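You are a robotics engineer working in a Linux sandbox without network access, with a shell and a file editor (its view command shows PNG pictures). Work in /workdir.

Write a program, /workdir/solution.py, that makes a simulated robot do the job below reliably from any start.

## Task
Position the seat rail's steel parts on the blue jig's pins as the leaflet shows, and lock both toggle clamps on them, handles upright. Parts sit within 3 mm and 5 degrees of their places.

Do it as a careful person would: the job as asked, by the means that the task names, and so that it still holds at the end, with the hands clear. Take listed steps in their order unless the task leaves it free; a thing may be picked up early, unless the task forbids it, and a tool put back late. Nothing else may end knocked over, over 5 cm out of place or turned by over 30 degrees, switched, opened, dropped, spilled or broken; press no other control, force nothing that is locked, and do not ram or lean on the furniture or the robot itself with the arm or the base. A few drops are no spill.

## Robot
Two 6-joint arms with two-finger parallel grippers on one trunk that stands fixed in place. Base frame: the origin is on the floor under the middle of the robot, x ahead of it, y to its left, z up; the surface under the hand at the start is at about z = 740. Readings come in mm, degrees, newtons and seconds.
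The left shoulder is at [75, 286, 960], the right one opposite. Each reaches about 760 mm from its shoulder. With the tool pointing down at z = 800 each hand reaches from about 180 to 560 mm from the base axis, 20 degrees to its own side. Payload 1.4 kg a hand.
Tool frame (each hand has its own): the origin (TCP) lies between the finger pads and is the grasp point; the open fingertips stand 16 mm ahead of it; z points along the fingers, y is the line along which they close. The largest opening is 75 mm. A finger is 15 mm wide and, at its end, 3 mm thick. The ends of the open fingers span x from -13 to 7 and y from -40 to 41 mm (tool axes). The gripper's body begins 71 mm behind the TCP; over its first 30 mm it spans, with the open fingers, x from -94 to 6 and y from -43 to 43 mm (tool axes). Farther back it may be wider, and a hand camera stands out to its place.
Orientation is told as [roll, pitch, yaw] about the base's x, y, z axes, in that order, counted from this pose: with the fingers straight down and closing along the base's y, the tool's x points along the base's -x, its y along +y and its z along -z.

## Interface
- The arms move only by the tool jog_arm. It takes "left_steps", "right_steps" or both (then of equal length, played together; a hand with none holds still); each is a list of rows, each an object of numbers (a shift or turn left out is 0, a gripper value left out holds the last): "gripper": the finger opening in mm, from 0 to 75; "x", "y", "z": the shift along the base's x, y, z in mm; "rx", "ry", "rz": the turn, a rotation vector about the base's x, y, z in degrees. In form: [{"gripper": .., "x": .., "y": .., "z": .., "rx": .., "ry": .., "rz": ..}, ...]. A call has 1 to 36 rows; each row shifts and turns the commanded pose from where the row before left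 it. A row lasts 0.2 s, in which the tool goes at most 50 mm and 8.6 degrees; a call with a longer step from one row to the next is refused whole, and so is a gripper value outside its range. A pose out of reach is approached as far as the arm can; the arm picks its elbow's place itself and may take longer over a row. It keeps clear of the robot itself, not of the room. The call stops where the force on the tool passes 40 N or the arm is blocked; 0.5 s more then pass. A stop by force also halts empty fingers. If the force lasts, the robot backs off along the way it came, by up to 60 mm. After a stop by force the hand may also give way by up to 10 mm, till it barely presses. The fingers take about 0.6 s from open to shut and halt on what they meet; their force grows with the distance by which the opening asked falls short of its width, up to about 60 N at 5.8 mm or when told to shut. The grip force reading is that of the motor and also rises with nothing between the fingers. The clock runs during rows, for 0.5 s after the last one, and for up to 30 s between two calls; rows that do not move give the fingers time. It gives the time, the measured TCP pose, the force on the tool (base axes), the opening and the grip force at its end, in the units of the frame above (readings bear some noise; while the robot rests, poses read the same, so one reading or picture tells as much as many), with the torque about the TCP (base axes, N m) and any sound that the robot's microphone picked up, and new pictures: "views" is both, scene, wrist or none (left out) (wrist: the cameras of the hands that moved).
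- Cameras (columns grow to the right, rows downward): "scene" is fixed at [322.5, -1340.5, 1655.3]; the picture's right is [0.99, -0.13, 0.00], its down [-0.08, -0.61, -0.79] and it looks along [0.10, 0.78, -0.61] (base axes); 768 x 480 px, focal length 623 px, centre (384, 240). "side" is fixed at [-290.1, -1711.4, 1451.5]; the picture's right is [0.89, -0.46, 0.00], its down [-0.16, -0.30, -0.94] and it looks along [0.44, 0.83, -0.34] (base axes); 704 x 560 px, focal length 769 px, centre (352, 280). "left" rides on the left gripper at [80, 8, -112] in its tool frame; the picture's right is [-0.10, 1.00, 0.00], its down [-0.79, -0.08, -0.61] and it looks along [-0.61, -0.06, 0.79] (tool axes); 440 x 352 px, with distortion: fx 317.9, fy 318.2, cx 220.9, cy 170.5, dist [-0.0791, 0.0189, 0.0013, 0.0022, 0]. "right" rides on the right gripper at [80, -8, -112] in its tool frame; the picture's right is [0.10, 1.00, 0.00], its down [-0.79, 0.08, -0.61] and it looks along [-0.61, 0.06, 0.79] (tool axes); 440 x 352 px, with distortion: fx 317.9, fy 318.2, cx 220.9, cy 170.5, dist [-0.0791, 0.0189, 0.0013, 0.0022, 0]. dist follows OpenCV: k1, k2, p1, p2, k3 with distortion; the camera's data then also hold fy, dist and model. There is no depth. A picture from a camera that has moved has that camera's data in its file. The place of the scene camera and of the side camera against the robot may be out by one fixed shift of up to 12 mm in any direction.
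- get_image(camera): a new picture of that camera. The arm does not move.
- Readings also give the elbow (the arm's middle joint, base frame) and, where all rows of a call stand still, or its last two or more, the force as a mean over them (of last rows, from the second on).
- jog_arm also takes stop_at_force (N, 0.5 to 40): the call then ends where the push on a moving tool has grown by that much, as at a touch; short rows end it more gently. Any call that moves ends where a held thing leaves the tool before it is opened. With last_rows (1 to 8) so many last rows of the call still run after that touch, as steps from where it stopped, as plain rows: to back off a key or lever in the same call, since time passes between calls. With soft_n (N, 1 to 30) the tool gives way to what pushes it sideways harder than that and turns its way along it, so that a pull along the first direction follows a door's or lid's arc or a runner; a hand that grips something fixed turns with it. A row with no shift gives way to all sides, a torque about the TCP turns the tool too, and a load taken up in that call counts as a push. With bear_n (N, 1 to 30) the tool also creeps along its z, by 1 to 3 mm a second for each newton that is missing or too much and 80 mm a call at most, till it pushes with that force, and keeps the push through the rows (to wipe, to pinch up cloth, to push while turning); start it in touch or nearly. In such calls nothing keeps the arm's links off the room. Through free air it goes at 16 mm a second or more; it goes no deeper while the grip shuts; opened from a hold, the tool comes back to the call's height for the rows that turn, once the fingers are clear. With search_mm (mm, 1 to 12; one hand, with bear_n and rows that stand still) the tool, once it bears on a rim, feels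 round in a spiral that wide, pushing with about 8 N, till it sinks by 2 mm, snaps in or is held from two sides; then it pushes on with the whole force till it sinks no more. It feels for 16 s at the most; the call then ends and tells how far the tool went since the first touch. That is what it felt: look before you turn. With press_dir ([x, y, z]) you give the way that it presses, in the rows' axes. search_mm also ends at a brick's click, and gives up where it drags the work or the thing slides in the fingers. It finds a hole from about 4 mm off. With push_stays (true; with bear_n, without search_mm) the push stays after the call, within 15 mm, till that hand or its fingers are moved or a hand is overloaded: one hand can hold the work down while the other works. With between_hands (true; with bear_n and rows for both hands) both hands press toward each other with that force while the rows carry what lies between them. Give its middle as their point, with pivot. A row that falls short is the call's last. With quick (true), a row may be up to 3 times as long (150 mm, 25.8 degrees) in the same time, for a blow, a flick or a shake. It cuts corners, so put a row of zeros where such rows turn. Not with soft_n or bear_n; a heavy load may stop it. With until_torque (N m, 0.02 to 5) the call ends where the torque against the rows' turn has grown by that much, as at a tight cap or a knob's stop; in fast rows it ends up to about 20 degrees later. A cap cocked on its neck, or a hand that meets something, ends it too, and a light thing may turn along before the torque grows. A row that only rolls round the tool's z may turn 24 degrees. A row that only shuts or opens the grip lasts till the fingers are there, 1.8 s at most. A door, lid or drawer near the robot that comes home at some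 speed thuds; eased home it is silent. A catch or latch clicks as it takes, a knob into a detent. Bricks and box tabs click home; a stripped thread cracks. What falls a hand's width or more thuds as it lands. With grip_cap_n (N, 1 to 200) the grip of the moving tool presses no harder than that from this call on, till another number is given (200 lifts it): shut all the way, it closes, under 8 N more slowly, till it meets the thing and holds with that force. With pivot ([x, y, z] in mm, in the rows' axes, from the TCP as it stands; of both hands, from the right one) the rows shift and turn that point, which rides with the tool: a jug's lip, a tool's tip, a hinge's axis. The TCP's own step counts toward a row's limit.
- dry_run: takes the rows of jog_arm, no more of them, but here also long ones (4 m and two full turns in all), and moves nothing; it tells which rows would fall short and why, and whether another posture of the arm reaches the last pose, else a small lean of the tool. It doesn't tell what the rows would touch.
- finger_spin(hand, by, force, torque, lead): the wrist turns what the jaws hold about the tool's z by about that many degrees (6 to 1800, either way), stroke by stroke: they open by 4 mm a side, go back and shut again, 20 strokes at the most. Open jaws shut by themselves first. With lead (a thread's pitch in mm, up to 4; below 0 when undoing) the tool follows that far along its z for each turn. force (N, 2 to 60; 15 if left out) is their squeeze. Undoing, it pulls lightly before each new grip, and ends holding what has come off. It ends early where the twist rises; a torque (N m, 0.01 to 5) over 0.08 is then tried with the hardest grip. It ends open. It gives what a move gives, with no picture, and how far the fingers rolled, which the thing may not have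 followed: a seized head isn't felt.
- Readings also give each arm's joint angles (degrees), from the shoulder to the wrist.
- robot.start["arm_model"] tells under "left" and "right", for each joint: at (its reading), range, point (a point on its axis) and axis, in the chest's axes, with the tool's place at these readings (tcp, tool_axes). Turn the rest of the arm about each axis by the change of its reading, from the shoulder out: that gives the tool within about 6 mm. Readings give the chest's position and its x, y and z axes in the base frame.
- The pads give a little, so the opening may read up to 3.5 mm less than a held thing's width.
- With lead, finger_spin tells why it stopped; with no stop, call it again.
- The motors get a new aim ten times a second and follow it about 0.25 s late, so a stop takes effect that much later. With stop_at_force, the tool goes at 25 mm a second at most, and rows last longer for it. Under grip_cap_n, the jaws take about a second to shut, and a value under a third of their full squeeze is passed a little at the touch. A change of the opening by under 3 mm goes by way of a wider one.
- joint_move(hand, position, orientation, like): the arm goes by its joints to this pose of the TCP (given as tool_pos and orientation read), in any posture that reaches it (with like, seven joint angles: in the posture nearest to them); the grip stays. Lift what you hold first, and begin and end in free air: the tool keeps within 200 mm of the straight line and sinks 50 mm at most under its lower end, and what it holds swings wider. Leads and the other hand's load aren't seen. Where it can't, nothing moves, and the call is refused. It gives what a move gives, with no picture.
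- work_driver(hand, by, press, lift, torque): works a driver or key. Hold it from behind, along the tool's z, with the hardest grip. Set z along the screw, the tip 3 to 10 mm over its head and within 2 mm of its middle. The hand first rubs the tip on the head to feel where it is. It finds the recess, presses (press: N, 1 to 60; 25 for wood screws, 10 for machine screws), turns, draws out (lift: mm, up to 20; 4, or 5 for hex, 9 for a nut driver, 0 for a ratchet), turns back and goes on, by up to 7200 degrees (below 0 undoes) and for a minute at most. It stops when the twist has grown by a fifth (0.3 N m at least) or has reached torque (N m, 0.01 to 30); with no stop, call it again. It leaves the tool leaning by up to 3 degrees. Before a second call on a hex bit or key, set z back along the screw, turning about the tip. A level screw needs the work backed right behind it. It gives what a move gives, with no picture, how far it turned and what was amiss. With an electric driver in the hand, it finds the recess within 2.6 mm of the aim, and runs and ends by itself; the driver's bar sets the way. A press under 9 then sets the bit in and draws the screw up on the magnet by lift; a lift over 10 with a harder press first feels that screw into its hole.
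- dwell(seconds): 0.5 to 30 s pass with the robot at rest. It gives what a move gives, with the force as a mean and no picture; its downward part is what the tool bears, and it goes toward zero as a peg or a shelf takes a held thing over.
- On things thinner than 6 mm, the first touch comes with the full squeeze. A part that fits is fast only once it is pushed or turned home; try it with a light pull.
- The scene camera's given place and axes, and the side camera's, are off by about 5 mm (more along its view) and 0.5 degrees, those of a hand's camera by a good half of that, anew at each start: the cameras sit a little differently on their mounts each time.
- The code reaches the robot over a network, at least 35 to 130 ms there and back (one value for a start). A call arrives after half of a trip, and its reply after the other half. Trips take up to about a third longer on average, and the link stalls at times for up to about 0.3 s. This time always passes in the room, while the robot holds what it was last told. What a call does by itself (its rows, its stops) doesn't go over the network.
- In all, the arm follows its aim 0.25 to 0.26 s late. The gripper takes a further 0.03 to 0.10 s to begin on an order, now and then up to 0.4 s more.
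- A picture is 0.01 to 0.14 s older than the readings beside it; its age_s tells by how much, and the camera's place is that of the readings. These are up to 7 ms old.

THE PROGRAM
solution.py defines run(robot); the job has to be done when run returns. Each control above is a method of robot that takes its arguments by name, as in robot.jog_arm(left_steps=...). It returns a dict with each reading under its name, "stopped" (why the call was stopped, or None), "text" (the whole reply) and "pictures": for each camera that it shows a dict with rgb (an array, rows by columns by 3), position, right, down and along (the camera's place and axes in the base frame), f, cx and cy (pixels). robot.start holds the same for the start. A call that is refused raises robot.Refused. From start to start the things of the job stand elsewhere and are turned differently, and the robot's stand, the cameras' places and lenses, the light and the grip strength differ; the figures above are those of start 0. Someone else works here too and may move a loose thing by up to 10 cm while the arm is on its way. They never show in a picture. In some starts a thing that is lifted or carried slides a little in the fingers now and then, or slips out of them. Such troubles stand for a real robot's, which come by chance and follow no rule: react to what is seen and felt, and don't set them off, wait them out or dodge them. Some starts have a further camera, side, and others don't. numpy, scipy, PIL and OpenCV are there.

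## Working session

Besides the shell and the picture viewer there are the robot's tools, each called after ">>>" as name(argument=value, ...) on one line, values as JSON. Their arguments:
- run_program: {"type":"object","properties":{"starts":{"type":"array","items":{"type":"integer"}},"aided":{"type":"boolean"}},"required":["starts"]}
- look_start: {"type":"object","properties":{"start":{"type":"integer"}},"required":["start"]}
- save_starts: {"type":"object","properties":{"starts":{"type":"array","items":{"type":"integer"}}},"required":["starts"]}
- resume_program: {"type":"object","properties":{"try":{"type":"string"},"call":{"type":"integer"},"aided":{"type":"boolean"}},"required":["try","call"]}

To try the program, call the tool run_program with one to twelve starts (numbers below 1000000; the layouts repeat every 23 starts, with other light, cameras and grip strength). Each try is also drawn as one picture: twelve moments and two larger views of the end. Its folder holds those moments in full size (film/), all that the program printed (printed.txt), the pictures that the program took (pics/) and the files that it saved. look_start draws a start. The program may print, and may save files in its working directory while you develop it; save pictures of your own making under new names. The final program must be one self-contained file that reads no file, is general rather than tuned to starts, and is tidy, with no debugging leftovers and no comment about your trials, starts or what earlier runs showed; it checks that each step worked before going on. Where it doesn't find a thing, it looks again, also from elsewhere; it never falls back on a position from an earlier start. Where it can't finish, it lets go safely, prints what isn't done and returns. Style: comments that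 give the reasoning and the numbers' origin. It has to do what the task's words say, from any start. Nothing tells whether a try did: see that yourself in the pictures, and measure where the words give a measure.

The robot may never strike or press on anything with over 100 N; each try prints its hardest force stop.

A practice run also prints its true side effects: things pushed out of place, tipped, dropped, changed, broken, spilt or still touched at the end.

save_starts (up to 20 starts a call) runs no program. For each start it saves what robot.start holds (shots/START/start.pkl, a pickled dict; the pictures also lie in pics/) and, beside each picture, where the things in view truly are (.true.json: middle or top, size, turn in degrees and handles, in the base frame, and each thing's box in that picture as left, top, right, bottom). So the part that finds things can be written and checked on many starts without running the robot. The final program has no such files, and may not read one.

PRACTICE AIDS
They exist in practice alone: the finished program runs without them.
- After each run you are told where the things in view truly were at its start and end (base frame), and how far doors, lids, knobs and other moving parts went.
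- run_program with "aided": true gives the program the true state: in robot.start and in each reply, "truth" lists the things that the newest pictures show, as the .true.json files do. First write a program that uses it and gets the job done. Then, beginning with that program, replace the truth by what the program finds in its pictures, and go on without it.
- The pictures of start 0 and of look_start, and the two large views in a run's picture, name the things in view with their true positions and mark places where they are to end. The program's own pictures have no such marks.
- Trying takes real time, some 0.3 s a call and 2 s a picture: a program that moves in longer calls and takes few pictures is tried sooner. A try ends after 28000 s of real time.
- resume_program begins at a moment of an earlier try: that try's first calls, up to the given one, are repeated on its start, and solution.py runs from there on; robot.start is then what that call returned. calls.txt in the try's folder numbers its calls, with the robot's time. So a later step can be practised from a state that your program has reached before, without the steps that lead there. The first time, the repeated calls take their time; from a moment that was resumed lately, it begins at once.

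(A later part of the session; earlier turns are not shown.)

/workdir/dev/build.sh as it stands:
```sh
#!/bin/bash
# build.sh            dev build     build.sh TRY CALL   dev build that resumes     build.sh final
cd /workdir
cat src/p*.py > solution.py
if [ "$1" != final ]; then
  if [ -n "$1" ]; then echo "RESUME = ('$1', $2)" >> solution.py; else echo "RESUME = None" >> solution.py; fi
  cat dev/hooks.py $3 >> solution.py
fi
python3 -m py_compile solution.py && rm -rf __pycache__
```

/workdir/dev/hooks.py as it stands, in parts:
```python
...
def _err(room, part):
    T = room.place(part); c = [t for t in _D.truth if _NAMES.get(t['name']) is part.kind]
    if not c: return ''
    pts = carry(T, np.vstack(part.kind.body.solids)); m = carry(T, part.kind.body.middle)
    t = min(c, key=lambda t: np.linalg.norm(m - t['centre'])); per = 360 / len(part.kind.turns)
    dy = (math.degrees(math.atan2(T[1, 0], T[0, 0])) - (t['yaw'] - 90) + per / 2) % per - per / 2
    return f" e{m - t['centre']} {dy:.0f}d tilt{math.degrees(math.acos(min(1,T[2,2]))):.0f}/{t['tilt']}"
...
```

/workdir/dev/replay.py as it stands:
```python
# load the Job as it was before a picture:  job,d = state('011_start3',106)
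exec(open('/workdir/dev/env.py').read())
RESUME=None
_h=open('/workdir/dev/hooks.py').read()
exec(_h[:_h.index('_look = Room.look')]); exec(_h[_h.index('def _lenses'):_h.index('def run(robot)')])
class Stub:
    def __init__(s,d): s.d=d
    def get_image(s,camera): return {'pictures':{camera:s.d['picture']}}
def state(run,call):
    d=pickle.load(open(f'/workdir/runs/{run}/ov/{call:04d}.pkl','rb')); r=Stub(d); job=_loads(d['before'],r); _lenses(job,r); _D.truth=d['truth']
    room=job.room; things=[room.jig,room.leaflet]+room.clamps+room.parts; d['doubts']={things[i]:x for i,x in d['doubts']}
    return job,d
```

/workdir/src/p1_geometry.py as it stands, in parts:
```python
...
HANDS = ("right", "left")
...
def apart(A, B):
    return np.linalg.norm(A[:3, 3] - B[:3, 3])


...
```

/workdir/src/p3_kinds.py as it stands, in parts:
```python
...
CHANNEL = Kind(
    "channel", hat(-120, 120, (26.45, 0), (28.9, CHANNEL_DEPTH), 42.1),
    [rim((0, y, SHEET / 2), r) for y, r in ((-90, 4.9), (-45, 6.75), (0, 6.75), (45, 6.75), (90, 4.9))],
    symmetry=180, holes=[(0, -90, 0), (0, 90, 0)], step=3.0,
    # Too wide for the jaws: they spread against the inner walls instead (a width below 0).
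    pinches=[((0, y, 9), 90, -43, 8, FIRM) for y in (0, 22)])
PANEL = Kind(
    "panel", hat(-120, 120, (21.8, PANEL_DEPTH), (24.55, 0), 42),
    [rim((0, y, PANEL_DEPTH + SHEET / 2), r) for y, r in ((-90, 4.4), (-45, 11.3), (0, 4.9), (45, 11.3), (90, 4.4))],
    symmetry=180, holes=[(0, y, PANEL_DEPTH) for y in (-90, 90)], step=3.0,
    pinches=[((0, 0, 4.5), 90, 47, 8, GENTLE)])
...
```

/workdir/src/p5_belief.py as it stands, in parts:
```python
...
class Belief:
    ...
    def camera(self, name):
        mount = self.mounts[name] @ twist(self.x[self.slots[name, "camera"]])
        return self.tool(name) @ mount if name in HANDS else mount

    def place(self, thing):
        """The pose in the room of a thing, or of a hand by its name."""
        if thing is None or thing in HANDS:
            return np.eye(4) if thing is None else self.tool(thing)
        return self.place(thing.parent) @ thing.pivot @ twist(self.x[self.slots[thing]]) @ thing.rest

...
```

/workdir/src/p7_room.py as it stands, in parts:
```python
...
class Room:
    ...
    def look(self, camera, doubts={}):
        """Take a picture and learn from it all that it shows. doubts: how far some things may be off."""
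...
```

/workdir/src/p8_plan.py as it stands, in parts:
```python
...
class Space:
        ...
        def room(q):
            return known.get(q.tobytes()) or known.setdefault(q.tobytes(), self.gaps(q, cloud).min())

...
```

```bash
cd /workdir && cat > tmp/q.py <<'EOF'
exec(open('/workdir/dev/replay.py').read())
for run in sys.argv[1:]:
    for f in sorted(glob.glob(f'/workdir/runs/{run}/ov/0*.pkl')):
        call=int(f[-8:-4]); job,d=state(run,call); room=job.room
        ps=[p for p in room.parts if p.kind in (CHANNEL,PANEL) and p.parent is not room.jig]
        if not ps or d['camera'] not in HANDS: continue
        was=[p.known for p in ps]
        near=[p for p in ps if p.known and apart(room.place(p),room.belief.camera(d['camera']))<330]
        if not near: continue
        room.look(d['camera'],d['doubts'])
        o=[f"{p.kind.name[:2]}{'*' if p.parent else ''}"+(f" q{p.fit.quality:.2f} sh{p.fit.share:.1f}{'D' if p.fit.doubt is not None else ''}"+(_err(room,p)[:22] if not p.parent else '') if p.fit else ' none' if p.known else ' LOST') for p in near]
        if any('none' not in x for x in o): print(run[9:],call,*o,flush=True)
EOF
(OMP_NUM_THREADS=1 python3 tmp/q.py 019_start15 019_start11 > tmp/o1 2>&1 & OMP_NUM_THREADS=1 python3 tmp/q.py 019_start14 019_start17 > tmp/o2 2>&1; wait); cat tmp/o1 tmp/o2 | cut -c1-110 | head -120
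```

```text
15 13 ch q0.85 sh0.1 e[-2.3 -5.7 -0.3] -0d
15 22 pa q0.80 sh1.0 e[-3.4 -4.2 -0.1] -0d
15 24 pa q0.82 sh0.9 e[-3.5 -4.3 -0.1] -0d
15 30 ch q0.75 sh0.7 e[-1.8 -4.5 -0. ] -0d
15 32 ch q0.83 sh0.4 e[-1.9 -4.5 -0.1] -0d
15 43 ch q0.75 sh0.7 e[-1.9 -4.5 -0.1] -0d
15 45 ch q0.81 sh0.4 e[-1.9 -4.5 -0.1] -0d
15 52 ch* q0.65 sh0.3
15 56 ch* q0.75 sh0.3
15 60 ch* q0.75 sh0.3
15 289 pa q0.82 sh0.7 e[-3.5 -4.5 -0.2] -0d
15 291 pa LOST
15 303 pa q0.85 sh1.0 e[-3.4 -5.3 -0.3] -0d
15 305 pa q0.77 sh0.7 e[-3.4 -5.4 -0.4] -0d
11 15 ch q0.90 sh0.1 e[ 6.6  2.6 -0.2] 0d 
11 26 ch q0.77 sh0.7 e[ 6.2  2.3 -0. ] 0d 
11 30 ch LOST
11 38 ch q0.78 sh0.7 e[6.3 2.  0. ] -0d ti
11 40 ch q0.81 sh0.4 e[6.3 2.1 0.1] -0d ti
11 50 ch* q0.75 sh0.3
11 52 ch* q0.75 sh0.3
11 56 ch* q0.80 sh0.3
11 198 pa q0.87 sh0.7 e[ 8.5  1.8 -0.3] 1d 
11 200 pa q0.74 sh0.7 e[ 8.4  1.7 -0.3] 1d 
11 207 pa* q0.62 sh0.5
11 210 pa* q0.67 sh0.5
11 213 pa* q0.64 sh0.5
11 223 pa* q0.63 sh0.5
11 225 pa* q0.60 sh0.5
11 228 pa* q0.62 sh0.5
14 17 ch q0.82 sh0.2 e[-9.5  1.1 -0.1] 0d 
14 29 ch q0.77 sh0.7 e[-9.5  1.4 -0. ] 0d 
14 31 ch q0.84 sh0.4 e[-9.5  1.4 -0. ] 0d 
14 39 ch* q0.79 sh0.3
14 41 ch* q0.78 sh0.3
14 44 ch* q0.77 sh0.3
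14 178 pa q0.88 sh0.7 e[-7.4  1.2 -0.3] 1d 
14 180 pa q0.82 sh0.7 e[-7.4  1.2 -0.3] 1d 
14 187 pa* q0.66 sh0.5
14 189 pa* q0.71 sh0.5
14 193 pa* q0.69 sh0.5
17 20 pa q0.90 sh0.8 e[-4.3 -4.7 -0.4] -1d
17 27 ch q0.84 sh0.7 e[-4.5 -3.9  0. ] -0d
17 29 ch q0.85 sh0.4 e[-4.5 -3.9  0. ] -0d
17 35 ch* q0.82 sh0.3
17 37 ch* q0.82 sh0.3
17 45 ch q0.81 sh0.8 e[-3.3 -3.7 -0. ] -0d
17 48 ch q0.89 sh0.7 e[-3.1 -3.6 -0. ] -0d
17 50 ch q0.81 sh0.4 e[-3.1 -3.5 -0. ] -0d
17 57 ch* q0.86 sh0.3
17 60 ch* q0.76 sh0.3
17 64 ch* q0.77 sh0.3
17 188 pa q0.92 sh0.1 e[-4.7 -3.5 -0.3] -1d
17 190 pa q0.87 sh0.1 e[-4.7 -3.5 -0.3] -1d
17 196 pa q0.88 sh0.1 e[-4.7 -3.5 -0.3] -1d
17 198 pa q0.93 sh0.2 e[-4.7 -3.5 -0.3] -1d
17 206 pa q0.92 sh0.2 e[-4.6 -3.3 -0.3] -1d
17 210 pa q0.82 sh0.6 e[-4.6 -3.5 -0.3] -1d
17 216 pa q0.80 sh0.9 e[-4.6 -3.6 -0.3] -1d
17 231 pa q0.67 sh0.7 e[-4.7 -3.5 -0.3] -1d
17 233 pa q0.69 sh0.7 e[-4.7 -3.5 -0.2] -1d
17 240 pa* q0.61 sh0.5
17 242 pa* q0.69 sh0.5D
17 246 pa* q0.60 sh0.5
```

```bash
cd /workdir && dev/build.sh
```

```text
(no output)
```

>>> run_program(starts=[7,8,10,15,18,19,26,28], aided=true)

```text
start 7: the program ran to its end; ended at 1271 s after 421 calls; force stops 0; side effects: none; picture: runs/027_start7/film.png
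truly, at the start (base frame, mm): deep rail channel middle [338.0, 121.0, 753.0], turned 91.0 degrees; shallow closing panel middle [354.0, -471.0, 748.0], turned -96.0 degrees; dark bulkhead middle [399.0, -106.0, 751.0], turned -39.0 degrees; weld nut middle [677.0, -421.0, 745.0], turned -1.0 degrees; seat bracket middle [457.0, 56.0, 759.0], turned 4.0 degrees; dark bulkhead middle [472.0, 148.0, 751.0], turned -52.0 degrees; weld nut middle [441.0, -348.0, 745.0], turned -113.0 degrees; seat bracket middle [639.0, -483.0, 759.0], turned 82.0 degrees; belt bracket middle [390.0, -214.0, 757.0], turned -153.0 degrees; yellow toggle clamp arm middle [532.0, -359.0, 891.0], turned to 88.0 degrees (shut -3.0, open 91.0); red toggle clamp arm middle [532.0, -40.0, 891.0], turned to 88.0 degrees (shut -3.0, open 91.0); red toggle clamp middle [532.0, 24.0, 851.0], turned to 88.0 degrees (shut 0.0, open 88.0); yellow toggle clamp middle [532.0, -423.0, 851.0], turned to 88.0 degrees (shut 0.0, open 88.0)
truly, at the end (base frame, mm): deep rail channel middle [532.0, -200.0, 787.0], turned 90.0 degrees; shallow closing panel middle [532.0, -200.0, 808.0], turned 90.0 degrees; dark bulkhead middle [532.0, -247.0, 787.0], turned -90.0 degrees; weld nut middle [532.0, -245.0, 782.0], turned 150.0 degrees; seat bracket middle [532.0, -293.0, 824.0], turned -90.0 degrees; dark bulkhead middle [532.0, -152.0, 787.0], turned 90.0 degrees; weld nut middle [532.0, -155.0, 782.0], turned -89.0 degrees; seat bracket middle [532.0, -106.0, 824.0], turned 90.0 degrees; belt bracket middle [532.0, -200.0, 822.0], turned 90.0 degrees; yellow toggle clamp middle [532.0, -364.0, 906.0], turned to -0.0 degrees (shut 0.0, open 88.0); yellow toggle clamp arm middle [532.0, -322.0, 843.0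], turned to -0.6 degrees (shut -3.0, open 91.0)
truly, parts that move: yellow toggle clamp arm turns from -3 (shut) to 91 (open) degrees: 88 at the start, -0.6 to 88 on the way, -0.6 at the end; red toggle clamp arm turns from -3 (shut) to 91 (open) degrees: 88 at the start, -0.6 to 88 on the way, -0.6 at the end; red toggle clamp turns from 0 (shut) to 88 (open) degrees: 88 at the start, -0 to 88 on the way, -0 at the end; yellow toggle clamp turns from 0 (shut) to 88 (open) degrees: 88 at the start, -0 to 88 on the way, -0 at the end
Trying again: the channel isn't where it was
Trying again: the channel isn't where it was
All parts are on their pins and both clamps are locked.
END calls 421 clock 1271 cpu 151 real 1521

start 8: the program ran to its end; ended at 1421 s after 465 calls; force stops 0; side effects: none; picture: runs/027_start8/film.png
truly, at the start (base frame, mm): deep rail channel middle [404.0, 454.0, 753.0], turned -137.0 degrees; shallow closing panel middle [318.0, -213.0, 748.0], turned -66.0 degrees; dark bulkhead middle [320.0, 155.0, 751.0], turned -176.0 degrees; weld nut middle [378.0, 202.0, 745.0], turned -57.0 degrees; seat bracket middle [547.0, 294.0, 759.0], turned -83.0 degrees; dark bulkhead middle [604.0, -94.0, 751.0], turned -98.0 degrees; weld nut middle [328.0, 84.0, 745.0], turned 109.0 degrees; seat bracket middle [556.0, -380.0, 759.0], turned -53.0 degrees; belt bracket middle [566.0, -218.0, 757.0], turned -159.0 degrees; red toggle clamp arm middle [482.0, 210.0, 891.0], turned to 88.0 degrees (shut -3.0, open 91.0); red toggle clamp middle [482.0, 273.0, 851.0], turned to 88.0 degrees (shut 0.0, open 88.0); yellow toggle clamp middle [482.0, -173.0, 851.0], turned to 88.0 degrees (shut 0.0, open 88.0); yellow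 toggle clamp arm middle [482.0, -109.0, 891.0], turned to 88.0 degrees (shut -3.0, open 91.0)
truly, at the end (base frame, mm): deep rail channel middle [482.0, 50.0, 787.0], turned 90.0 degrees; shallow closing panel middle [482.0, 50.0, 808.0], turned 90.0 degrees; dark bulkhead middle [482.0, 3.0, 787.0], turned -90.0 degrees; weld nut middle [482.0, 5.0, 782.0], turned -151.0 degrees; seat bracket middle [482.0, -44.0, 824.0], turned -90.0 degrees; dark bulkhead middle [482.0, 98.0, 787.0], turned 90.0 degrees; weld nut middle [482.0, 95.0, 782.0], turned 31.0 degrees; seat bracket middle [482.0, 144.0, 824.0], turned 90.0 degrees; belt bracket middle [482.0, 50.0, 822.0], turned -91.0 degrees; red toggle clamp middle [482.0, 214.0, 906.0], turned to -0.0 degrees (shut 0.0, open 88.0); red toggle clamp arm middle [482.0, 172.0, 843.0], turned to -0.6 degrees (shut -3.0, open 91.0); yellow toggle clamp middle [482.0, -114.0, 906.0], turned to -0.0 degrees (shut 0.0, open 88.0); yellow toggle clamp arm middle [482.0, -72.0, 843.0], turned to -0.6 degrees (shut -3.0, open 91.0)
truly, parts that move: red toggle clamp arm turns from -3 (shut) to 91 (open) degrees: 88 at the start, -0.6 to 88 on the way, -0.6 at the end; red toggle clamp turns from 0 (shut) to 88 (open) degrees: 88 at the start, -0 to 88 on the way, -0 at the end; yellow toggle clamp turns from 0 (shut) to 88 (open) degrees: 88 at the start, -0 to 88 on the way, -0 at the end; yellow toggle clamp arm turns from -3 (shut) to 91 (open) degrees: 88 at the start, -0.6 to 88 on the way, -0.6 at the end
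Trying again: the seat bracket isn't where it was
All parts are on their pins and both clamps are locked.
END calls 465 clock 1421 cpu 175 real 1638

start 10: the program ran to its end; ended at 1194 s after 368 calls; force stops 0; side effects: none; picture: runs/027_start10/film.png
truly, at the start (base frame, mm): deep rail channel middle [358.0, 92.0, 753.0], turned 75.0 degrees; shallow closing panel middle [286.0, -630.0, 748.0], turned 85.0 degrees; dark bulkhead middle [274.0, -382.0, 751.0], turned -86.0 degrees; weld nut middle [203.0, -7.0, 745.0], turned -28.0 degrees; seat bracket middle [617.0, -13.0, 759.0], turned 42.0 degrees; dark bulkhead middle [284.0, -241.0, 751.0], turned 48.0 degrees; weld nut middle [201.0, -197.0, 745.0], turned -141.0 degrees; seat bracket middle [392.0, -548.0, 759.0], turned 116.0 degrees; belt bracket middle [268.0, -165.0, 757.0], turned -166.0 degrees; yellow toggle clamp arm middle [432.0, -409.0, 891.0], turned to 88.0 degrees (shut -3.0, open 91.0); yellow toggle clamp middle [432.0, -473.0, 851.0], turned to 88.0 degrees (shut 0.0, open 88.0); red toggle clamp arm middle [432.0, -90.0, 891.0], turned to 88.0 degrees (shut -3.0, open 91.0); red toggle clamp middle [432.0, -27.0, 851.0], turned to 88.0 degrees (shut 0.0, open 88.0)
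truly, at the end (base frame, mm): deep rail channel middle [432.0, -250.0, 787.0], turned -90.0 degrees; shallow closing panel middle [437.0, -317.0, 866.0], turned 94.0 degrees; dark bulkhead middle [432.0, -297.0, 787.0], turned -91.0 degrees; weld nut middle [432.0, -205.0, 782.0], turned 91.0 degrees; seat bracket middle [617.0, -13.0, 759.0], turned 42.0 degrees; dark bulkhead middle [432.0, -202.0, 787.0], turned 90.0 degrees; weld nut middle [432.0, -295.0, 782.0], turned -93.0 degrees; seat bracket middle [392.0, -548.0, 759.0], turned 116.0 degrees; belt bracket middle [268.0, -165.0, 757.0], turned -166.0 degrees; yellow toggle clamp arm middle [432.0, -406.0, 890.0], turned to 83.7 degrees (shut -3.0, open 91.0); yellow toggle clamp middle [432.0, -473.0, 853.0], turned to 85.3 degrees (shut 0.0, open 88.0); red toggle clamp arm middle [432.0, -90.0, 891.0], turned to 88.0 degrees (shut -3.0, open 91.0); red toggle clamp middle [432.0, -27.0, 851.0], turned to 88.0 degrees (shut 0.0, open 88.0)
truly, parts that move: yellow toggle clamp arm turns from -3 (shut) to 91 (open) degrees: 88 at the start, 83.7 to 88 on the way, 83.7 at the end; yellow toggle clamp turns from 0 (shut) to 88 (open) degrees: 88 at the start, 85.3 to 88 on the way, 85.3 at the end; red toggle clamp arm turns from -3 (shut) to 91 (open) degrees: 88 at the start, 88 to 88 on the way, 88 at the end; red toggle clamp turns from 0 (shut) to 88 (open) degrees: 88 at the start, 88 to 88 on the way, 88 at the end
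Trying again: stopped in row 31 (right hand): the held thing left the tool; the commanded pose is now the measured one
t
    step()
    ~~~~^^
  File "solution.py", line 1942, in <lambda>
    self.insist(lambda: self.load(kind), lambda: not self.room.vacant(kind))
                        ~~~~~~~~~^^^^^^
  File "solution.py", line 1854, in load
    self.survey([kind])
    ~~~~~~~~~~~^^^^^^^^
  File "solution.py", line 2003, in g
    try: r = f(s, *a, **k)
             ~^^^^^^^^^^^^
  File "solution.py", line 1734, in survey
    raise LookupError("not found: " + ", ".join(lacking()))
LookupError: not found: panel

Giving up: not found: panel
Not done: panel not in place, seat bracket not in place, seat bracket not in place, belt bracket not in place, clamp not locked, clamp not locked
END calls 368 clock 1194 cpu 209 real 1307

start 15: the program ran to its end; ended at 1173 s after 398 calls; force stops 0; side effects: none; picture: runs/027_start15/film.png
truly, at the start (base frame, mm): deep rail channel middle [316.0, 59.0, 753.0], turned -92.0 degrees; shallow closing panel middle [324.0, -494.0, 748.0], turned -82.0 degrees; dark bulkhead middle [340.0, -134.0, 751.0], turned -58.0 degrees; weld nut middle [438.0, 41.0, 745.0], turned 97.0 degrees; seat bracket middle [501.0, 199.0, 759.0], turned 133.0 degrees; dark bulkhead middle [417.0, 116.0, 751.0], turned -124.0 degrees; weld nut middle [233.0, 25.0, 745.0], turned -144.0 degrees; seat bracket middle [452.0, -535.0, 759.0], turned -77.0 degrees; belt bracket middle [343.0, -300.0, 757.0], turned 74.0 degrees; yellow toggle clamp arm middle [482.0, -359.0, 891.0], turned to 88.0 degrees (shut -3.0, open 91.0); red toggle clamp arm middle [482.0, -41.0, 891.0], turned to 88.0 degrees (shut -3.0, open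 91.0); yellow toggle clamp middle [482.0, -423.0, 851.0], turned to 88.0 degrees (shut 0.0, open 88.0); red toggle clamp middle [482.0, 23.0, 851.0], turned to 88.0 degrees (shut 0.0, open 88.0)
truly, at the end (base frame, mm): deep rail channel middle [482.0, -200.0, 787.0], turned 90.0 degrees; shallow closing panel middle [482.0, -200.0, 808.0], turned 90.0 degrees; dark bulkhead middle [482.0, -247.0, 787.0], turned -90.0 degrees; weld nut middle [482.0, -155.0, 782.0], turned 91.0 degrees; seat bracket middle [482.0, -106.0, 824.0], turned 90.0 degrees; dark bulkhead middle [482.0, -153.0, 787.0], turned 90.0 degrees; weld nut middle [482.0, -245.0, 782.0], turned -90.0 degrees; seat bracket middle [482.0, -294.0, 824.0], turned -90.0 degrees; belt bracket middle [482.0, -200.0, 822.0], turned 90.0 degrees; yellow toggle clamp middle [482.0, -364.0, 906.0], turned to -0.0 degrees (shut 0.0, open 88.0); yellow toggle clamp arm middle [482.0, -322.0, 843.0], turned to -0.6 degrees (shut -3.0, open 91.0); red toggle clamp arm middle [482.0, -78.0, 843.0], turned to -0.6 degrees (shut -3.0, open 91.0); red toggle clamp middle [482.0, -36.0, 906.0], turned to -0.0 degrees (shut 0.0, open 88.0)
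truly, parts that move: yellow toggle clamp arm turns from -3 (shut) to 91 (open) degrees: 88 at the start, -0.6 to 88 on the way, -0.6 at the end; red toggle clamp arm turns from -3 (shut) to 91 (open) degrees: 88 at the start, -0.6 to 88 on the way, -0.6 at the end; yellow toggle clamp turns from 0 (shut) to 88 (open) degrees: 88 at the start, -0 to 88 on the way, -0 at the end; red toggle clamp turns from 0 (shut) to 88 (open) degrees: 88 at the start, -0 to 88 on the way, -0 at the end
All parts are on their pins and both clamps are locked.
END calls 398 clock 1173 cpu 130 real 1378

start 18: the program ran to its end; ended at 1605 s after 532 calls; force stops 0; side effects: none; picture: runs/027_start18/film.png
truly, at the start (base frame, mm): deep rail channel middle [363.0, 51.0, 753.0], turned -89.0 degrees; shallow closing panel middle [437.0, -519.0, 748.0], turned 178.0 degrees; dark bulkhead middle [416.0, -215.0, 751.0], turned 11.0 degrees; weld nut middle [339.0, 213.0, 745.0], turned -29.0 degrees; seat bracket middle [494.0, 163.0, 759.0], turned -114.0 degrees; dark bulkhead middle [605.0, 186.0, 751.0], turned 20.0 degrees; weld nut middle [438.0, 27.0, 745.0], turned -23.0 degrees; seat bracket middle [582.0, -399.0, 759.0], turned 80.0 degrees; belt bracket middle [328.0, -144.0, 757.0], turned 90.0 degrees; yellow toggle clamp arm middle [532.0, -259.0, 891.0], turned to 88.0 degrees (shut -3.0, open 91.0); yellow toggle clamp middle [532.0, -323.0, 851.0], turned to 88.0 degrees (shut 0.0, open 88.0); red toggle clamp arm middle [532.0, 60.0, 891.0], turned to 88.0 degrees (shut -3.0, open 91.0); red toggle clamp middle [532.0, 124.0, 851.0], turned to 88.0 degrees (shut 0.0, open 88.0)
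truly, at the end (base frame, mm): deep rail channel middle [532.0, -100.0, 787.0], turned -90.0 degrees; shallow closing panel middle [532.0, -100.0, 808.0], turned 90.0 degrees; dark bulkhead middle [532.0, -52.0, 787.0], turned 90.0 degrees; weld nut middle [532.0, -55.0, 782.0], turned -88.0 degrees; seat bracket middle [532.0, -193.0, 824.0], turned -90.0 degrees; dark bulkhead middle [532.0, -147.0, 787.0], turned -88.0 degrees; weld nut middle [532.0, -145.0, 782.0], turned -29.0 degrees; seat bracket middle [532.0, -6.0, 824.0], turned 90.0 degrees; belt bracket middle [532.0, -100.0, 822.0], turned 90.0 degrees; yellow toggle clamp middle [532.0, -264.0, 906.0], turned to -0.0 degrees (shut 0.0, open 88.0); yellow toggle clamp arm middle [532.0, -222.0, 843.0], turned to -0.6 degrees (shut -3.0, open 91.0)
truly, parts that move: yellow toggle clamp arm turns from -3 (shut) to 91 (open) degrees: 88 at the start, -0.6 to 88 on the way, -0.6 at the end; yellow toggle clamp turns from 0 (shut) to 88 (open) degrees: 88 at the start, -0 to 88 on the way, -0 at the end; red toggle clamp arm turns from -3 (shut) to 91 (open) degrees: 88 at the start, -0.6 to 88 on the way, -0.6 at the end; red toggle clamp turns from 0 (shut) to 88 (open) degrees: 88 at the start, -0 to 88 on the way, -0 at the end
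Trying again: the right arm won't come to rest at its aim
Trying again: the right arm won't come to rest at its aim
Trying again: the right arm won't come to rest at its aim
Trying again: the right arm won't come to rest at its aim
Trying again: the right arm won't come to rest at its aim
Trying again: the right arm didn't get where it was sent
Trying again: the seat bracket doesn't go down
All parts are on their pins and both clamps are locked.
END calls 532 clock 1605 cpu 171 real 1754

start 19: the program ran to its end; ended at 1307 s after 445 calls; force stops 0; side effects: none; picture: runs/027_start19/film.png
truly, at the start (base frame, mm): deep rail channel middle [351.0, 122.0, 753.0], turned -3.0 degrees; shallow closing panel middle [395.0, -522.0, 748.0], turned 68.0 degrees; dark bulkhead middle [602.0, 111.0, 751.0], turned 71.0 degrees; weld nut middle [376.0, -71.0, 745.0], turned 105.0 degrees; seat bracket middle [464.0, 240.0, 759.0], turned -133.0 degrees; dark bulkhead middle [279.0, -179.0, 751.0], turned 112.0 degrees; weld nut middle [268.0, -3.0, 745.0], turned -24.0 degrees; seat bracket middle [572.0, -515.0, 759.0], turned 161.0 degrees; belt bracket middle [315.0, -345.0, 757.0], turned 157.0 degrees; red toggle clamp middle [482.0, 73.0, 851.0], turned to 88.0 degrees (shut 0.0, open 88.0); red toggle clamp arm middle [482.0, 9.0, 891.0], turned to 88.0 degrees (shut -3.0, open 91.0); yellow toggle clamp arm middle [482.0, -309.0, 891.0], turned to 88.0 degrees (shut -3.0, open 91.0); yellow toggle clamp middle [482.0, -373.0, 851.0], turned to 88.0 degrees (shut 0.0, open 88.0)
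truly, at the end (base frame, mm): deep rail channel middle [482.0, -150.0, 787.0], turned -90.0 degrees; shallow closing panel middle [482.0, -150.0, 808.0], turned 90.0 degrees; dark bulkhead middle [482.0, -103.0, 787.0], turned 90.0 degrees; weld nut middle [482.0, -105.0, 782.0], turned -31.0 degrees; seat bracket middle [482.0, -244.0, 824.0], turned -90.0 degrees; dark bulkhead middle [482.0, -197.0, 787.0], turned -90.0 degrees; weld nut middle [482.0, -195.0, 782.0], turned 30.0 degrees; seat bracket middle [482.0, -56.0, 824.0], turned 90.0 degrees; belt bracket middle [482.0, -150.0, 822.0], turned -90.0 degrees; yellow toggle clamp middle [482.0, -314.0, 906.0], turned to -0.0 degrees (shut 0.0, open 88.0); yellow toggle clamp arm middle [482.0, -272.0, 843.0], turned to -0.6 degrees (shut -3.0, open 91.0)
truly, parts that move: red toggle clamp turns from 0 (shut) to 88 (open) degrees: 88 at the start, -0 to 88 on the way, -0 at the end; red toggle clamp arm turns from -3 (shut) to 91 (open) degrees: 88 at the start, -0.6 to 88 on the way, -0.6 at the end; yellow toggle clamp arm turns from -3 (shut) to 91 (open) degrees: 88 at the start, -0.6 to 88 on the way, -0.6 at the end; yellow toggle clamp turns from 0 (shut) to 88 (open) degrees: 88 at the start, 0 to 88 on the way, -0 at the end
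Trying again: the left arm won't come to rest at its aim
Trying again: the nut isn't where it was
All parts are on their pins and both clamps are locked.
END calls 445 clock 1307 cpu 146 real 1566

start 26: the program ran to its end; ended at 3126 s after 954 calls; force stops 0; side effects: none; picture: runs/027_start26/film.png
truly, at the start (base frame, mm): deep rail channel middle [313.0, 16.0, 753.0], turned -91.0 degrees; shallow closing panel middle [319.0, -491.0, 748.0], turned -91.0 degrees; dark bulkhead middle [376.0, -215.0, 751.0], turned -139.0 degrees; weld nut middle [285.0, -310.0, 745.0], turned -166.0 degrees; seat bracket middle [596.0, 82.0, 759.0], turned 61.0 degrees; dark bulkhead middle [266.0, -196.0, 751.0], turned 35.0 degrees; weld nut middle [400.0, 31.0, 745.0], turned -17.0 degrees; seat bracket middle [460.0, -486.0, 759.0], turned -63.0 degrees; belt bracket middle [355.0, -324.0, 757.0], turned -69.0 degrees; yellow toggle clamp arm middle [482.0, -359.0, 891.0], turned to 88.0 degrees (shut -3.0, open 91.0); red toggle clamp arm middle [482.0, -40.0, 891.0], turned to 88.0 degrees (shut -3.0, open 91.0); red toggle clamp middle [482.0, 23.0, 851.0], turned to 88.0 degrees (shut 0.0, open 88.0); yellow toggle clamp middle [482.0, -423.0, 851.0], turned to 88.0 degrees (shut 0.0, open 88.0); leaflet middle [717.0, -317.0, 873.0], turned -93.0 degrees
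truly, at the end (base frame, mm): deep rail channel middle [482.0, -200.0, 787.0], turned -90.0 degrees; shallow closing panel middle [378.0, -329.0, 748.0], turned 97.0 degrees; dark bulkhead middle [482.0, -247.0, 787.0], turned -91.0 degrees; weld nut middle [482.0, -155.0, 782.0], turned 91.0 degrees; seat bracket middle [596.0, 82.0, 759.0], turned 61.0 degrees; dark bulkhead middle [482.0, -152.0, 787.0], turned 91.0 degrees; weld nut middle [482.0, -245.0, 782.0], turned 150.0 degrees; seat bracket middle [460.0, -486.0, 759.0], turned -63.0 degrees; belt bracket middle [317.0, -463.0, 757.0], turned -150.0 degrees; yellow toggle clamp arm middle [482.0, -359.0, 891.0], turned to 88.0 degrees (shut -3.0, open 91.0); yellow toggle clamp middle [482.0, -423.0, 851.0], turned to 88.0 degrees (shut 0.0, open 88.0); red toggle clamp arm middle [482.0, -40.0, 891.0], turned to 88.0 degrees (shut -3.0, open 91.0)
truly, parts that move: yellow toggle clamp arm turns from -3 (shut) to 91 (open) degrees: 88 at the start, 88 to 88 on the way, 88 at the end; red toggle clamp arm turns from -3 (shut) to 91 (open) degrees: 88 at the start, 88 to 88 on the way, 88 at the end; red toggle clamp turns from 0 (shut) to 88 (open) degrees: 88 at the start, 88 to 88 on the way, 88 at the end; yellow toggle clamp turns from 0 (shut) to 88 (open) degrees: 88 at the start, 88 to 88 on the way, 88 at the end
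Trying again: stopped in row 12 (right hand): the held thing left the tool; the commanded pose is now the measured one
Trying again: the panel isn't where it was
Trying again: the panel isn't where it was
Trying again: the panel isn't where it was
Trying again: the panel isn't where it was
Trying again: the panel isn't where it was
Trying again: the panel isn't where it was
Trying again: the panel isn't where it was
Trying again: the panel isn't where it was
Trying again: the panel isn't where it was
Trying again: the panel isn't where it was
Trying again: the panel isn't where it was
Trying again: the panel isn't where it was
Trying again: the panel isn't where it was
Trying again: the panel isn't where it was
Traceback (most recent call last):
  File "solution.py", line 2069, in work2
    try: work()
         ~~~~^^
  File "solution.py", line 1942, in work
    self.insist(lambda: self.load(kind), lambda: not self.room.vacant(kind))
    ~~~~~~~~~~~^^^^^^^^^^^^^^^^^^^^^^^^^^^^^^^^^^^^^^^^^^^^^^^^^^^^^^^^^^^^^
  File "solution.py", line 1937, in insist
    raise TimeoutError("too many setbacks")
TimeoutError: too many setbacks

Giving up: too many setbacks
Not done: panel not in place, seat bracket not in place, seat bracket not in place, belt bracket not in place, clamp not locked, clamp not locked
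END calls 954 clock 3126 cpu 793 real 3652

start 28: the program ran to its end; ended at 1336 s after 460 calls; force stops 0; side effects: none; picture: runs/027_start28/film.png
truly, at the start (base frame, mm): deep rail channel middle [398.0, 582.0, 753.0], turned 6.0 degrees; shallow closing panel middle [291.0, -204.0, 748.0], turned -116.0 degrees; dark bulkhead middle [328.0, 136.0, 751.0], turned 10.0 degrees; weld nut middle [233.0, 115.0, 745.0], turned 160.0 degrees; seat bracket middle [490.0, 464.0, 759.0], turned 99.0 degrees; dark bulkhead middle [286.0, 380.0, 751.0], turned 143.0 degrees; seat bracket middle [490.0, -194.0, 759.0], turned -56.0 degrees; belt bracket middle [262.0, 262.0, 757.0], turned -95.0 degrees; red toggle clamp arm middle [432.0, 359.0, 891.0], turned to 88.0 degrees (shut -3.0, open 91.0); red toggle clamp middle [432.0, 423.0, 851.0], turned to 88.0 degrees (shut 0.0, open 88.0); yellow toggle clamp middle [432.0, -23.0, 851.0], turned to 88.0 degrees (shut 0.0, open 88.0); yellow toggle clamp arm middle [432.0, 41.0, 891.0], turned to 88.0 degrees (shut -3.0, open 91.0)
truly, at the end (base frame, mm): deep rail channel middle [432.0, 200.0, 787.0], turned 90.0 degrees; shallow closing panel middle [432.0, 200.0, 808.0], turned 90.0 degrees; dark bulkhead middle [432.0, 247.0, 787.0], turned 90.0 degrees; weld nut middle [432.0, 245.0, 782.0], turned -29.0 degrees; seat bracket middle [432.0, 294.0, 824.0], turned 90.0 degrees; dark bulkhead middle [432.0, 153.0, 787.0], turned -90.0 degrees; seat bracket middle [432.0, 106.0, 824.0], turned -90.0 degrees; belt bracket middle [432.0, 200.0, 822.0], turned -90.0 degrees; red toggle clamp middle [432.0, 364.0, 906.0], turned to -0.0 degrees (shut 0.0, open 88.0); red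 toggle clamp arm middle [432.0, 322.0, 843.0], turned to -0.6 degrees (shut -3.0, open 91.0); yellow toggle clamp arm middle [432.0, 78.0, 843.0], turned to -0.6 degrees (shut -3.0, open 91.0); yellow toggle clamp middle [432.0, 36.0, 906.0], turned to -0.0 degrees (shut 0.0, open 88.0)
truly, parts that move: red toggle clamp arm turns from -3 (shut) to 91 (open) degrees: 88 at the start, -0.6 to 88 on the way, -0.6 at the end; red toggle clamp turns from 0 (shut) to 88 (open) degrees: 88 at the start, -0 to 88 on the way, -0 at the end; yellow toggle clamp turns from 0 (shut) to 88 (open) degrees: 88 at the start, -0 to 88 on the way, -0 at the end; yellow toggle clamp arm turns from -3 (shut) to 91 (open) degrees: 88 at the start, -0.6 to 88 on the way, -0.6 at the end
Trying again: the nut isn't where it was
All parts are on their pins and both clamps are locked.
END calls 460 clock 1336 cpu 175 real 1556
```

```bash
cd /workdir; n=$(grep -n "pick panel" runs/027_start10/dev.txt | head -1 | sed -E 's/.*\[ *([0-9]+) .*/\1/'); W=220 dev/lg 027_start10 $n $((n+32)) "zzz"; echo; n=$(grep -n "pick panel" runs/027_start26/dev.txt | head -1 | sed -E 's/.*\[ *([0-9]+) .*/\1/'); W=220 dev/lg 027_start26 $n $((n+45)) "zzz"
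```

```text
[233] look right: jig q0.75 sh0.3 s1; nut q0.81 sh0.8 s1D e[-2.2 3.4 0.7] 1d tilt1/0
[233] seated True nut [0 0 0 0 0 0.]
[233] survey
[233] next_move [284.6 -627.5 739.9] -> 2.9 panel right grip(w47 pitch-0) jig[0 0 59.8]@0
[233] pick panel right grip(w47 pitch-0)
[233] look_at right panel 105.4
[234] travel right [286.4 -617.4 852.1] q[-59 38 83 58 91 37.] off[0.1 0.3 -0.3 -0.2 0.1 0.2] legs[17, 48]
[235] look right: panel q0.85 sh0.7 s12 e[-1.3 2.4 -0.4] -0d tilt0/0
[236] travel right [286.8 -626.5 794.6] q[-59 45 84 50 92 36.] off[0.2 0.3 -0.2 0 -0 0.1] legs[24]
[237] look right: 
[239] nudge shake off [0.1 0.1 0 -0 0 0.1] dp [0.3 0.5 -0.9] F[-0.1 -1.2 1 ]
[239] settle tol (2.0, 3.5) miss [0.6 -0.9] 
[240] slide miss [-0 0.5 0.1 0.2 0 -0.1] F[0.6 -0.4 -0.9]
[241] nudge shake off [0.1 -0.1 0.1 -0.1 -0 -0 ] dp [0.6 1 -0.1] F[0.7 -0.5 -0.8]
[241] settle tol (2.0, 2.3) miss [1.1 -0 ] 
[242] grip 0 cap 23 -> 48.4 19.5N
[243] slide miss [-1.1 0.5 0.2 0.1 0.1 -0 ] F[1.5 -2 -2.3]
[244] look right: panel* q0.65 sh0.5 s4 e[-2.8 2.8 0.4] 0d tilt3/0
[244] put panel right jig[0 0 59.8]@0
[245] !! stopped in row 31 (right hand): the held thing left the tool; the commanded pose is now the measured one | right joints allow a turn about the tool's z of: [20.0, -210.0]
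[246] travel SETBACK stopped in row 31 (right hand): the held thing left the tool; the commanded pose is now the measured one
[246] put SETBACK stopped in row 31 (right hand): the held thing left the tool; the commanded pose is now the measured one
[246] back_off
[246] survey
[247] travel right [334.7 -365.1 992.2] q[-3 2 101 76 94 -87.] off[-0.2 -0.3 0.1 0.2 -0.2 -0.2] legs[60]
[248] look right: jig q0.63 sh0.4 s1 missing ['pane']
[249] travel right [374 -200.1 928.1] q[24 2 117 41 116 50.] off[-0.2 -0.2 0.4 -0.1 -0.2 -0.1] legs[44]
[250] look right: jig q0.56 sh0.3 s1 missing ['pane']
[251] travel right [502.1 -226.4 908.7] q[10 42 62 76 109 94.] off[-0.1 -0.3 0.4 -0.1 -0.2 -0.2] legs[40]
[252] look right: missing ['pane']
[253] travel right [380.1 -602.2 934.5] q[-40 39 62 79 85 -96.] off[0.1 0.6 -0.4 0.2 -0.1 -0 ] legs[22, 60]
[254] look right: jig q0.66 sh0.2 s1 missing ['pane']
[255] travel right [237.8 -380 1045 ] q[-25 -9 98 86 90 0.] off[-0.2 -0.1 0.1 0.1 -0.1 -0.5] legs[50]
[256] travel left [340.9 46.7 934.3] q[36 10 106 39 60 -47.] off[0 0 0.3 0.2 0.4 -0.3] legs[51]
[257] look left: jig q0.61 sh0.6 s3 missing ['pane']
[258] travel left [353.9 55.8 938.4] q[38 25 83 68 98 75.] off[-0.2 -0.6 0.9 -0.5 -0.3 -0.1] legs[60]
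[259] look left: jig q0.58 sh0.1 s2 missing ['pane']
[260] travel left [233.6 385.8 1045.9] q[-25 -9 98 86 90 0.] off[-0.1 -0 0.2 0.2 -0.1 -0.3] legs[51]
[261] travel right [419.6 -278.6 896.6] q[-1 14 108 42 69 -54.] off[-0.1 0.2 0.3 0 0.2 -0 ] legs[26]
[262] look right: jig q0.56 sh0.2 s2 missing ['pane']
[263] travel right [390.1 -570.8 892.6] q[-39 26 92 39 98 18.] off[-0.1 0.2 0.3 -0 -0.2 -0.1] legs[21, 17]
[264] look right: missing ['pane']
[265] travel right [237.3 -380.9 1045.7] q[-25 -9 98 86 90 0.] off[-0.4 -0.3 0.1 0.1 0.1 -0.5] legs[41]

[192] look right: jig q0.72 sh0.3 s0; nut q0.68 sh0.8 s0 e[5.3 0.8 0.2] 0d tilt0/0
[192] seated True nut [0 0 0 0 0 0.]
[192] survey
[192] next_move [326.4 -491.4 740 ] -> 2.7 panel right grip(w47 pitch-0) jig[0 0 59.8]@0
[192] pick panel right grip(w47 pitch-0)
[192] look_at right panel 105.4
[193] travel right [324.4 -480.8 853.7] q[-42 19 112 45 92 50.] off[-0.1 -0.2 0.3 -0.1 0.4 -0 ] legs[15, 15]
[194] look right: panel q0.87 sh0.7 s10 e[7.5 -0.4 -0.3] 1d tilt0/0
[195] travel right [327.1 -491.9 797 ] q[-44 28 114 34 92 49.] off[-0 -0.1 -0.2 0.1 0.1 -0.2] legs[24]
[196] look right: 
[198] nudge shake off [0 -0.1 -0.2 0 0 -0.1] dp [1.4 -1.2 1.4] F[0.5 -0.7 0.1]
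[198] settle tol (2.0, 3.5) miss [2 1.3] 
[199] slide miss [-0.2 0.1 -1 0 -0 -0.1] F[-0.5 0.5 0.4]
[200] nudge shake off [0.1 -0.1 -0.2 0.1 0.1 0.2] dp [1 -0.6 0.9] F[-0.3 0.7 0.8]
[200] settle tol (2.0, 2.3) miss [1.2 0.9] 
[201] grip 0 cap 23 -> 47.8 22.4N
[202] slide miss [-1.4 1.1 -0.3 0 -0.1 0 ] F[-0.2 -0.6 -2.8]
[203] look right: panel* q0.67 sh0.5 s5 e[5.7 -0.7 -1 ] 1d tilt3/0
[203] put panel right jig[0 0 59.8]@0
[205] !! stopped in row 12 (right hand): the held thing left the tool; the commanded pose is now the measured one | right joints allow a turn about the tool's z of: [190.0, -50.0]
[206] travel SETBACK stopped in row 12 (right hand): the held thing left the tool; the commanded pose is now the measured one
[206] put SETBACK stopped in row 12 (right hand): the held thing left the tool; the commanded pose is now the measured one
[206] back_off
[206] survey
[207] travel right [392.4 -276 971.3] q[26 13 101 70 118 -72.] off[-0.2 0.1 -0.1 0 -0.6 -0.1] legs[60]
[208] look right: jig q0.67 sh0.2 s4; panel q0.58 sh0.8 s3 e[4.4 -0.7 -9.4] -0d tilt0/163 missing ['belt']
[209] travel right [353.2 -326.8 964 ] q[5 21 89 82 101 -29.] off[-0.1 0.1 -0.7 0.4 -0.2 -0.1] legs[60]
[210] look right: jig q0.66 sh0.3 s2; belt q0.57 sh1.0 s0 e[5.9 -0.6 0.4] -0d tilt0/0 missing ['pane']
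[211] travel right [255.8 -305.4 996 ] q[-5 -12 112 76 91 17.] off[0 -0.2 -0.1 0.2 -0.1 0.1] legs[60]
[212] look right: jig q0.65 sh0.4 s3 missing ['pane']
[213] travel right [416.6 -318.2 978.5] q[-21 19 91 73 67 75.] off[-0 -0 -0.6 0.2 0.3 -0.1] legs[47]
[214] look right: jig q0.72 sh0.2 s3; panel q0.64 sh0.9 s4 e[4 -0.3 -9.4] 0d tilt0/163
[215] travel right [406.2 -339.2 994.5] q[-20 9 94 72 80 95.] off[-0.1 -0.4 0.5 -0.4 -0.4 -0 ] legs[50]
[216] look right: jig q0.56 sh0.2 s3
[216] next_move [333 -336.5 740.1] -> 8.0 belt bracket right grip(w33 pitch10) table[324 -463 740.]@-60
[216] pick belt bracket right grip(w33 pitch10)
[216] look_at right belt bracket 124.8
[217] travel right [295.7 -352.8 874.8] q[-11 -6 134 40 86 -31.] off[-0.2 0.1 -0.1 -0 -0.2 -0.1] legs[54]
[218] look right: jig q0.65 sh0.3 s0; belt q0.62 sh1.0 s1 e[6.1 -0.5 0.6] -0d tilt0/0 missing ['pane']
[219] travel right [328.8 -337.9 807.8] q[-7 10 135 22 87 -26.] off[-0.1 -0.2 0.1 0.2 -0 0.3] legs[20]
[220] look right: jig q0.60 sh0.2 s2 missing ['pane']
[222] nudge shake off [0.1 0 -0.3 0.3 0.2 0 ] dp [0.5 -0.1 0.7] F[0.9 0.9 -0.4]
[222] settle tol (2.0, 3.5) miss [0.5 0.7] 
[223] slide miss [-1.9 -1 -7.4 0.3 0.1 0 ] F[-1.7 -0.2 7.8]
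[224] nudge shake off [-0.1 -0.2 -0.1 0.2 0.1 0.1] dp [0.5 -0.6 1.1] F[1.3 -0.5 -0.4]
[224] settle tol (2.0, 2.3) miss [0.8 1.2] 
[225] grip 0 cap 200 -> 32.5 58.2N
[226] slide miss [-0.4 -0.4 -0.7 0 -0.1 0 ] F[-0.9 -0.1 0 ]
[227] look right: jig q0.53 sh0.2 s0; belt * q0.65 sh0.8 s14D e[7.7 -0.8 -1.9] 1d tilt4/0 missing ['pane']
[227] put belt bracket right table[324 -463 740.]@-60
[228] travel right [331.5 -471.6 812.9] q[-33 17 125 23 100 24.] off[-0.1 -0.1 -0.2 0.1 -0.2 -0.3] legs[32]
[229] look right: belt * q0.67 sh0.8 s1D e[7.1 -1.9 -2.1] 0d tilt4/5 missing ['pane']
[231] nudge shake off [0.1 -0 0.1 -0.1 0.1 0 ] dp [0.3 0.4 -0.2] F[-0.8 0 -0.4]
[231] settle tol (3.0, 4.5) miss [0.8 -0.3] 
[232] slide miss [0.3 -0.8 -1.2 0.1 0 0.2] F[-0.2 -0.1 -0.3]
[233] nudge shake off [-0.1 -0.4 0 0 -0.1 0.1] dp [0.6 -0.7 1.9] F[0.1 0.6 -0.5]
[234] nudge shake off [-0 -0.4 -0 0.1 -0.1 -0 ] dp [0.9 -0.6 2.2] F[-0.2 0.1 -0.3]
[234] press tol 1.0 miss [1.2 0 ]
[235] grip 40 cap 200 -> 40.4 0.1N
[236] slide miss [-1 -0.1 -0.4 0.1 0.2 0.1] F[0.9 -0.9 -0.6]
[236] look_at right belt bracket 120.0
[237] travel right [298.5 -429 869.7] q[-32 0 129 35 96 25.] off[0.1 0.1 -0.2 0.5 -0.2 0.2] legs[21]
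```

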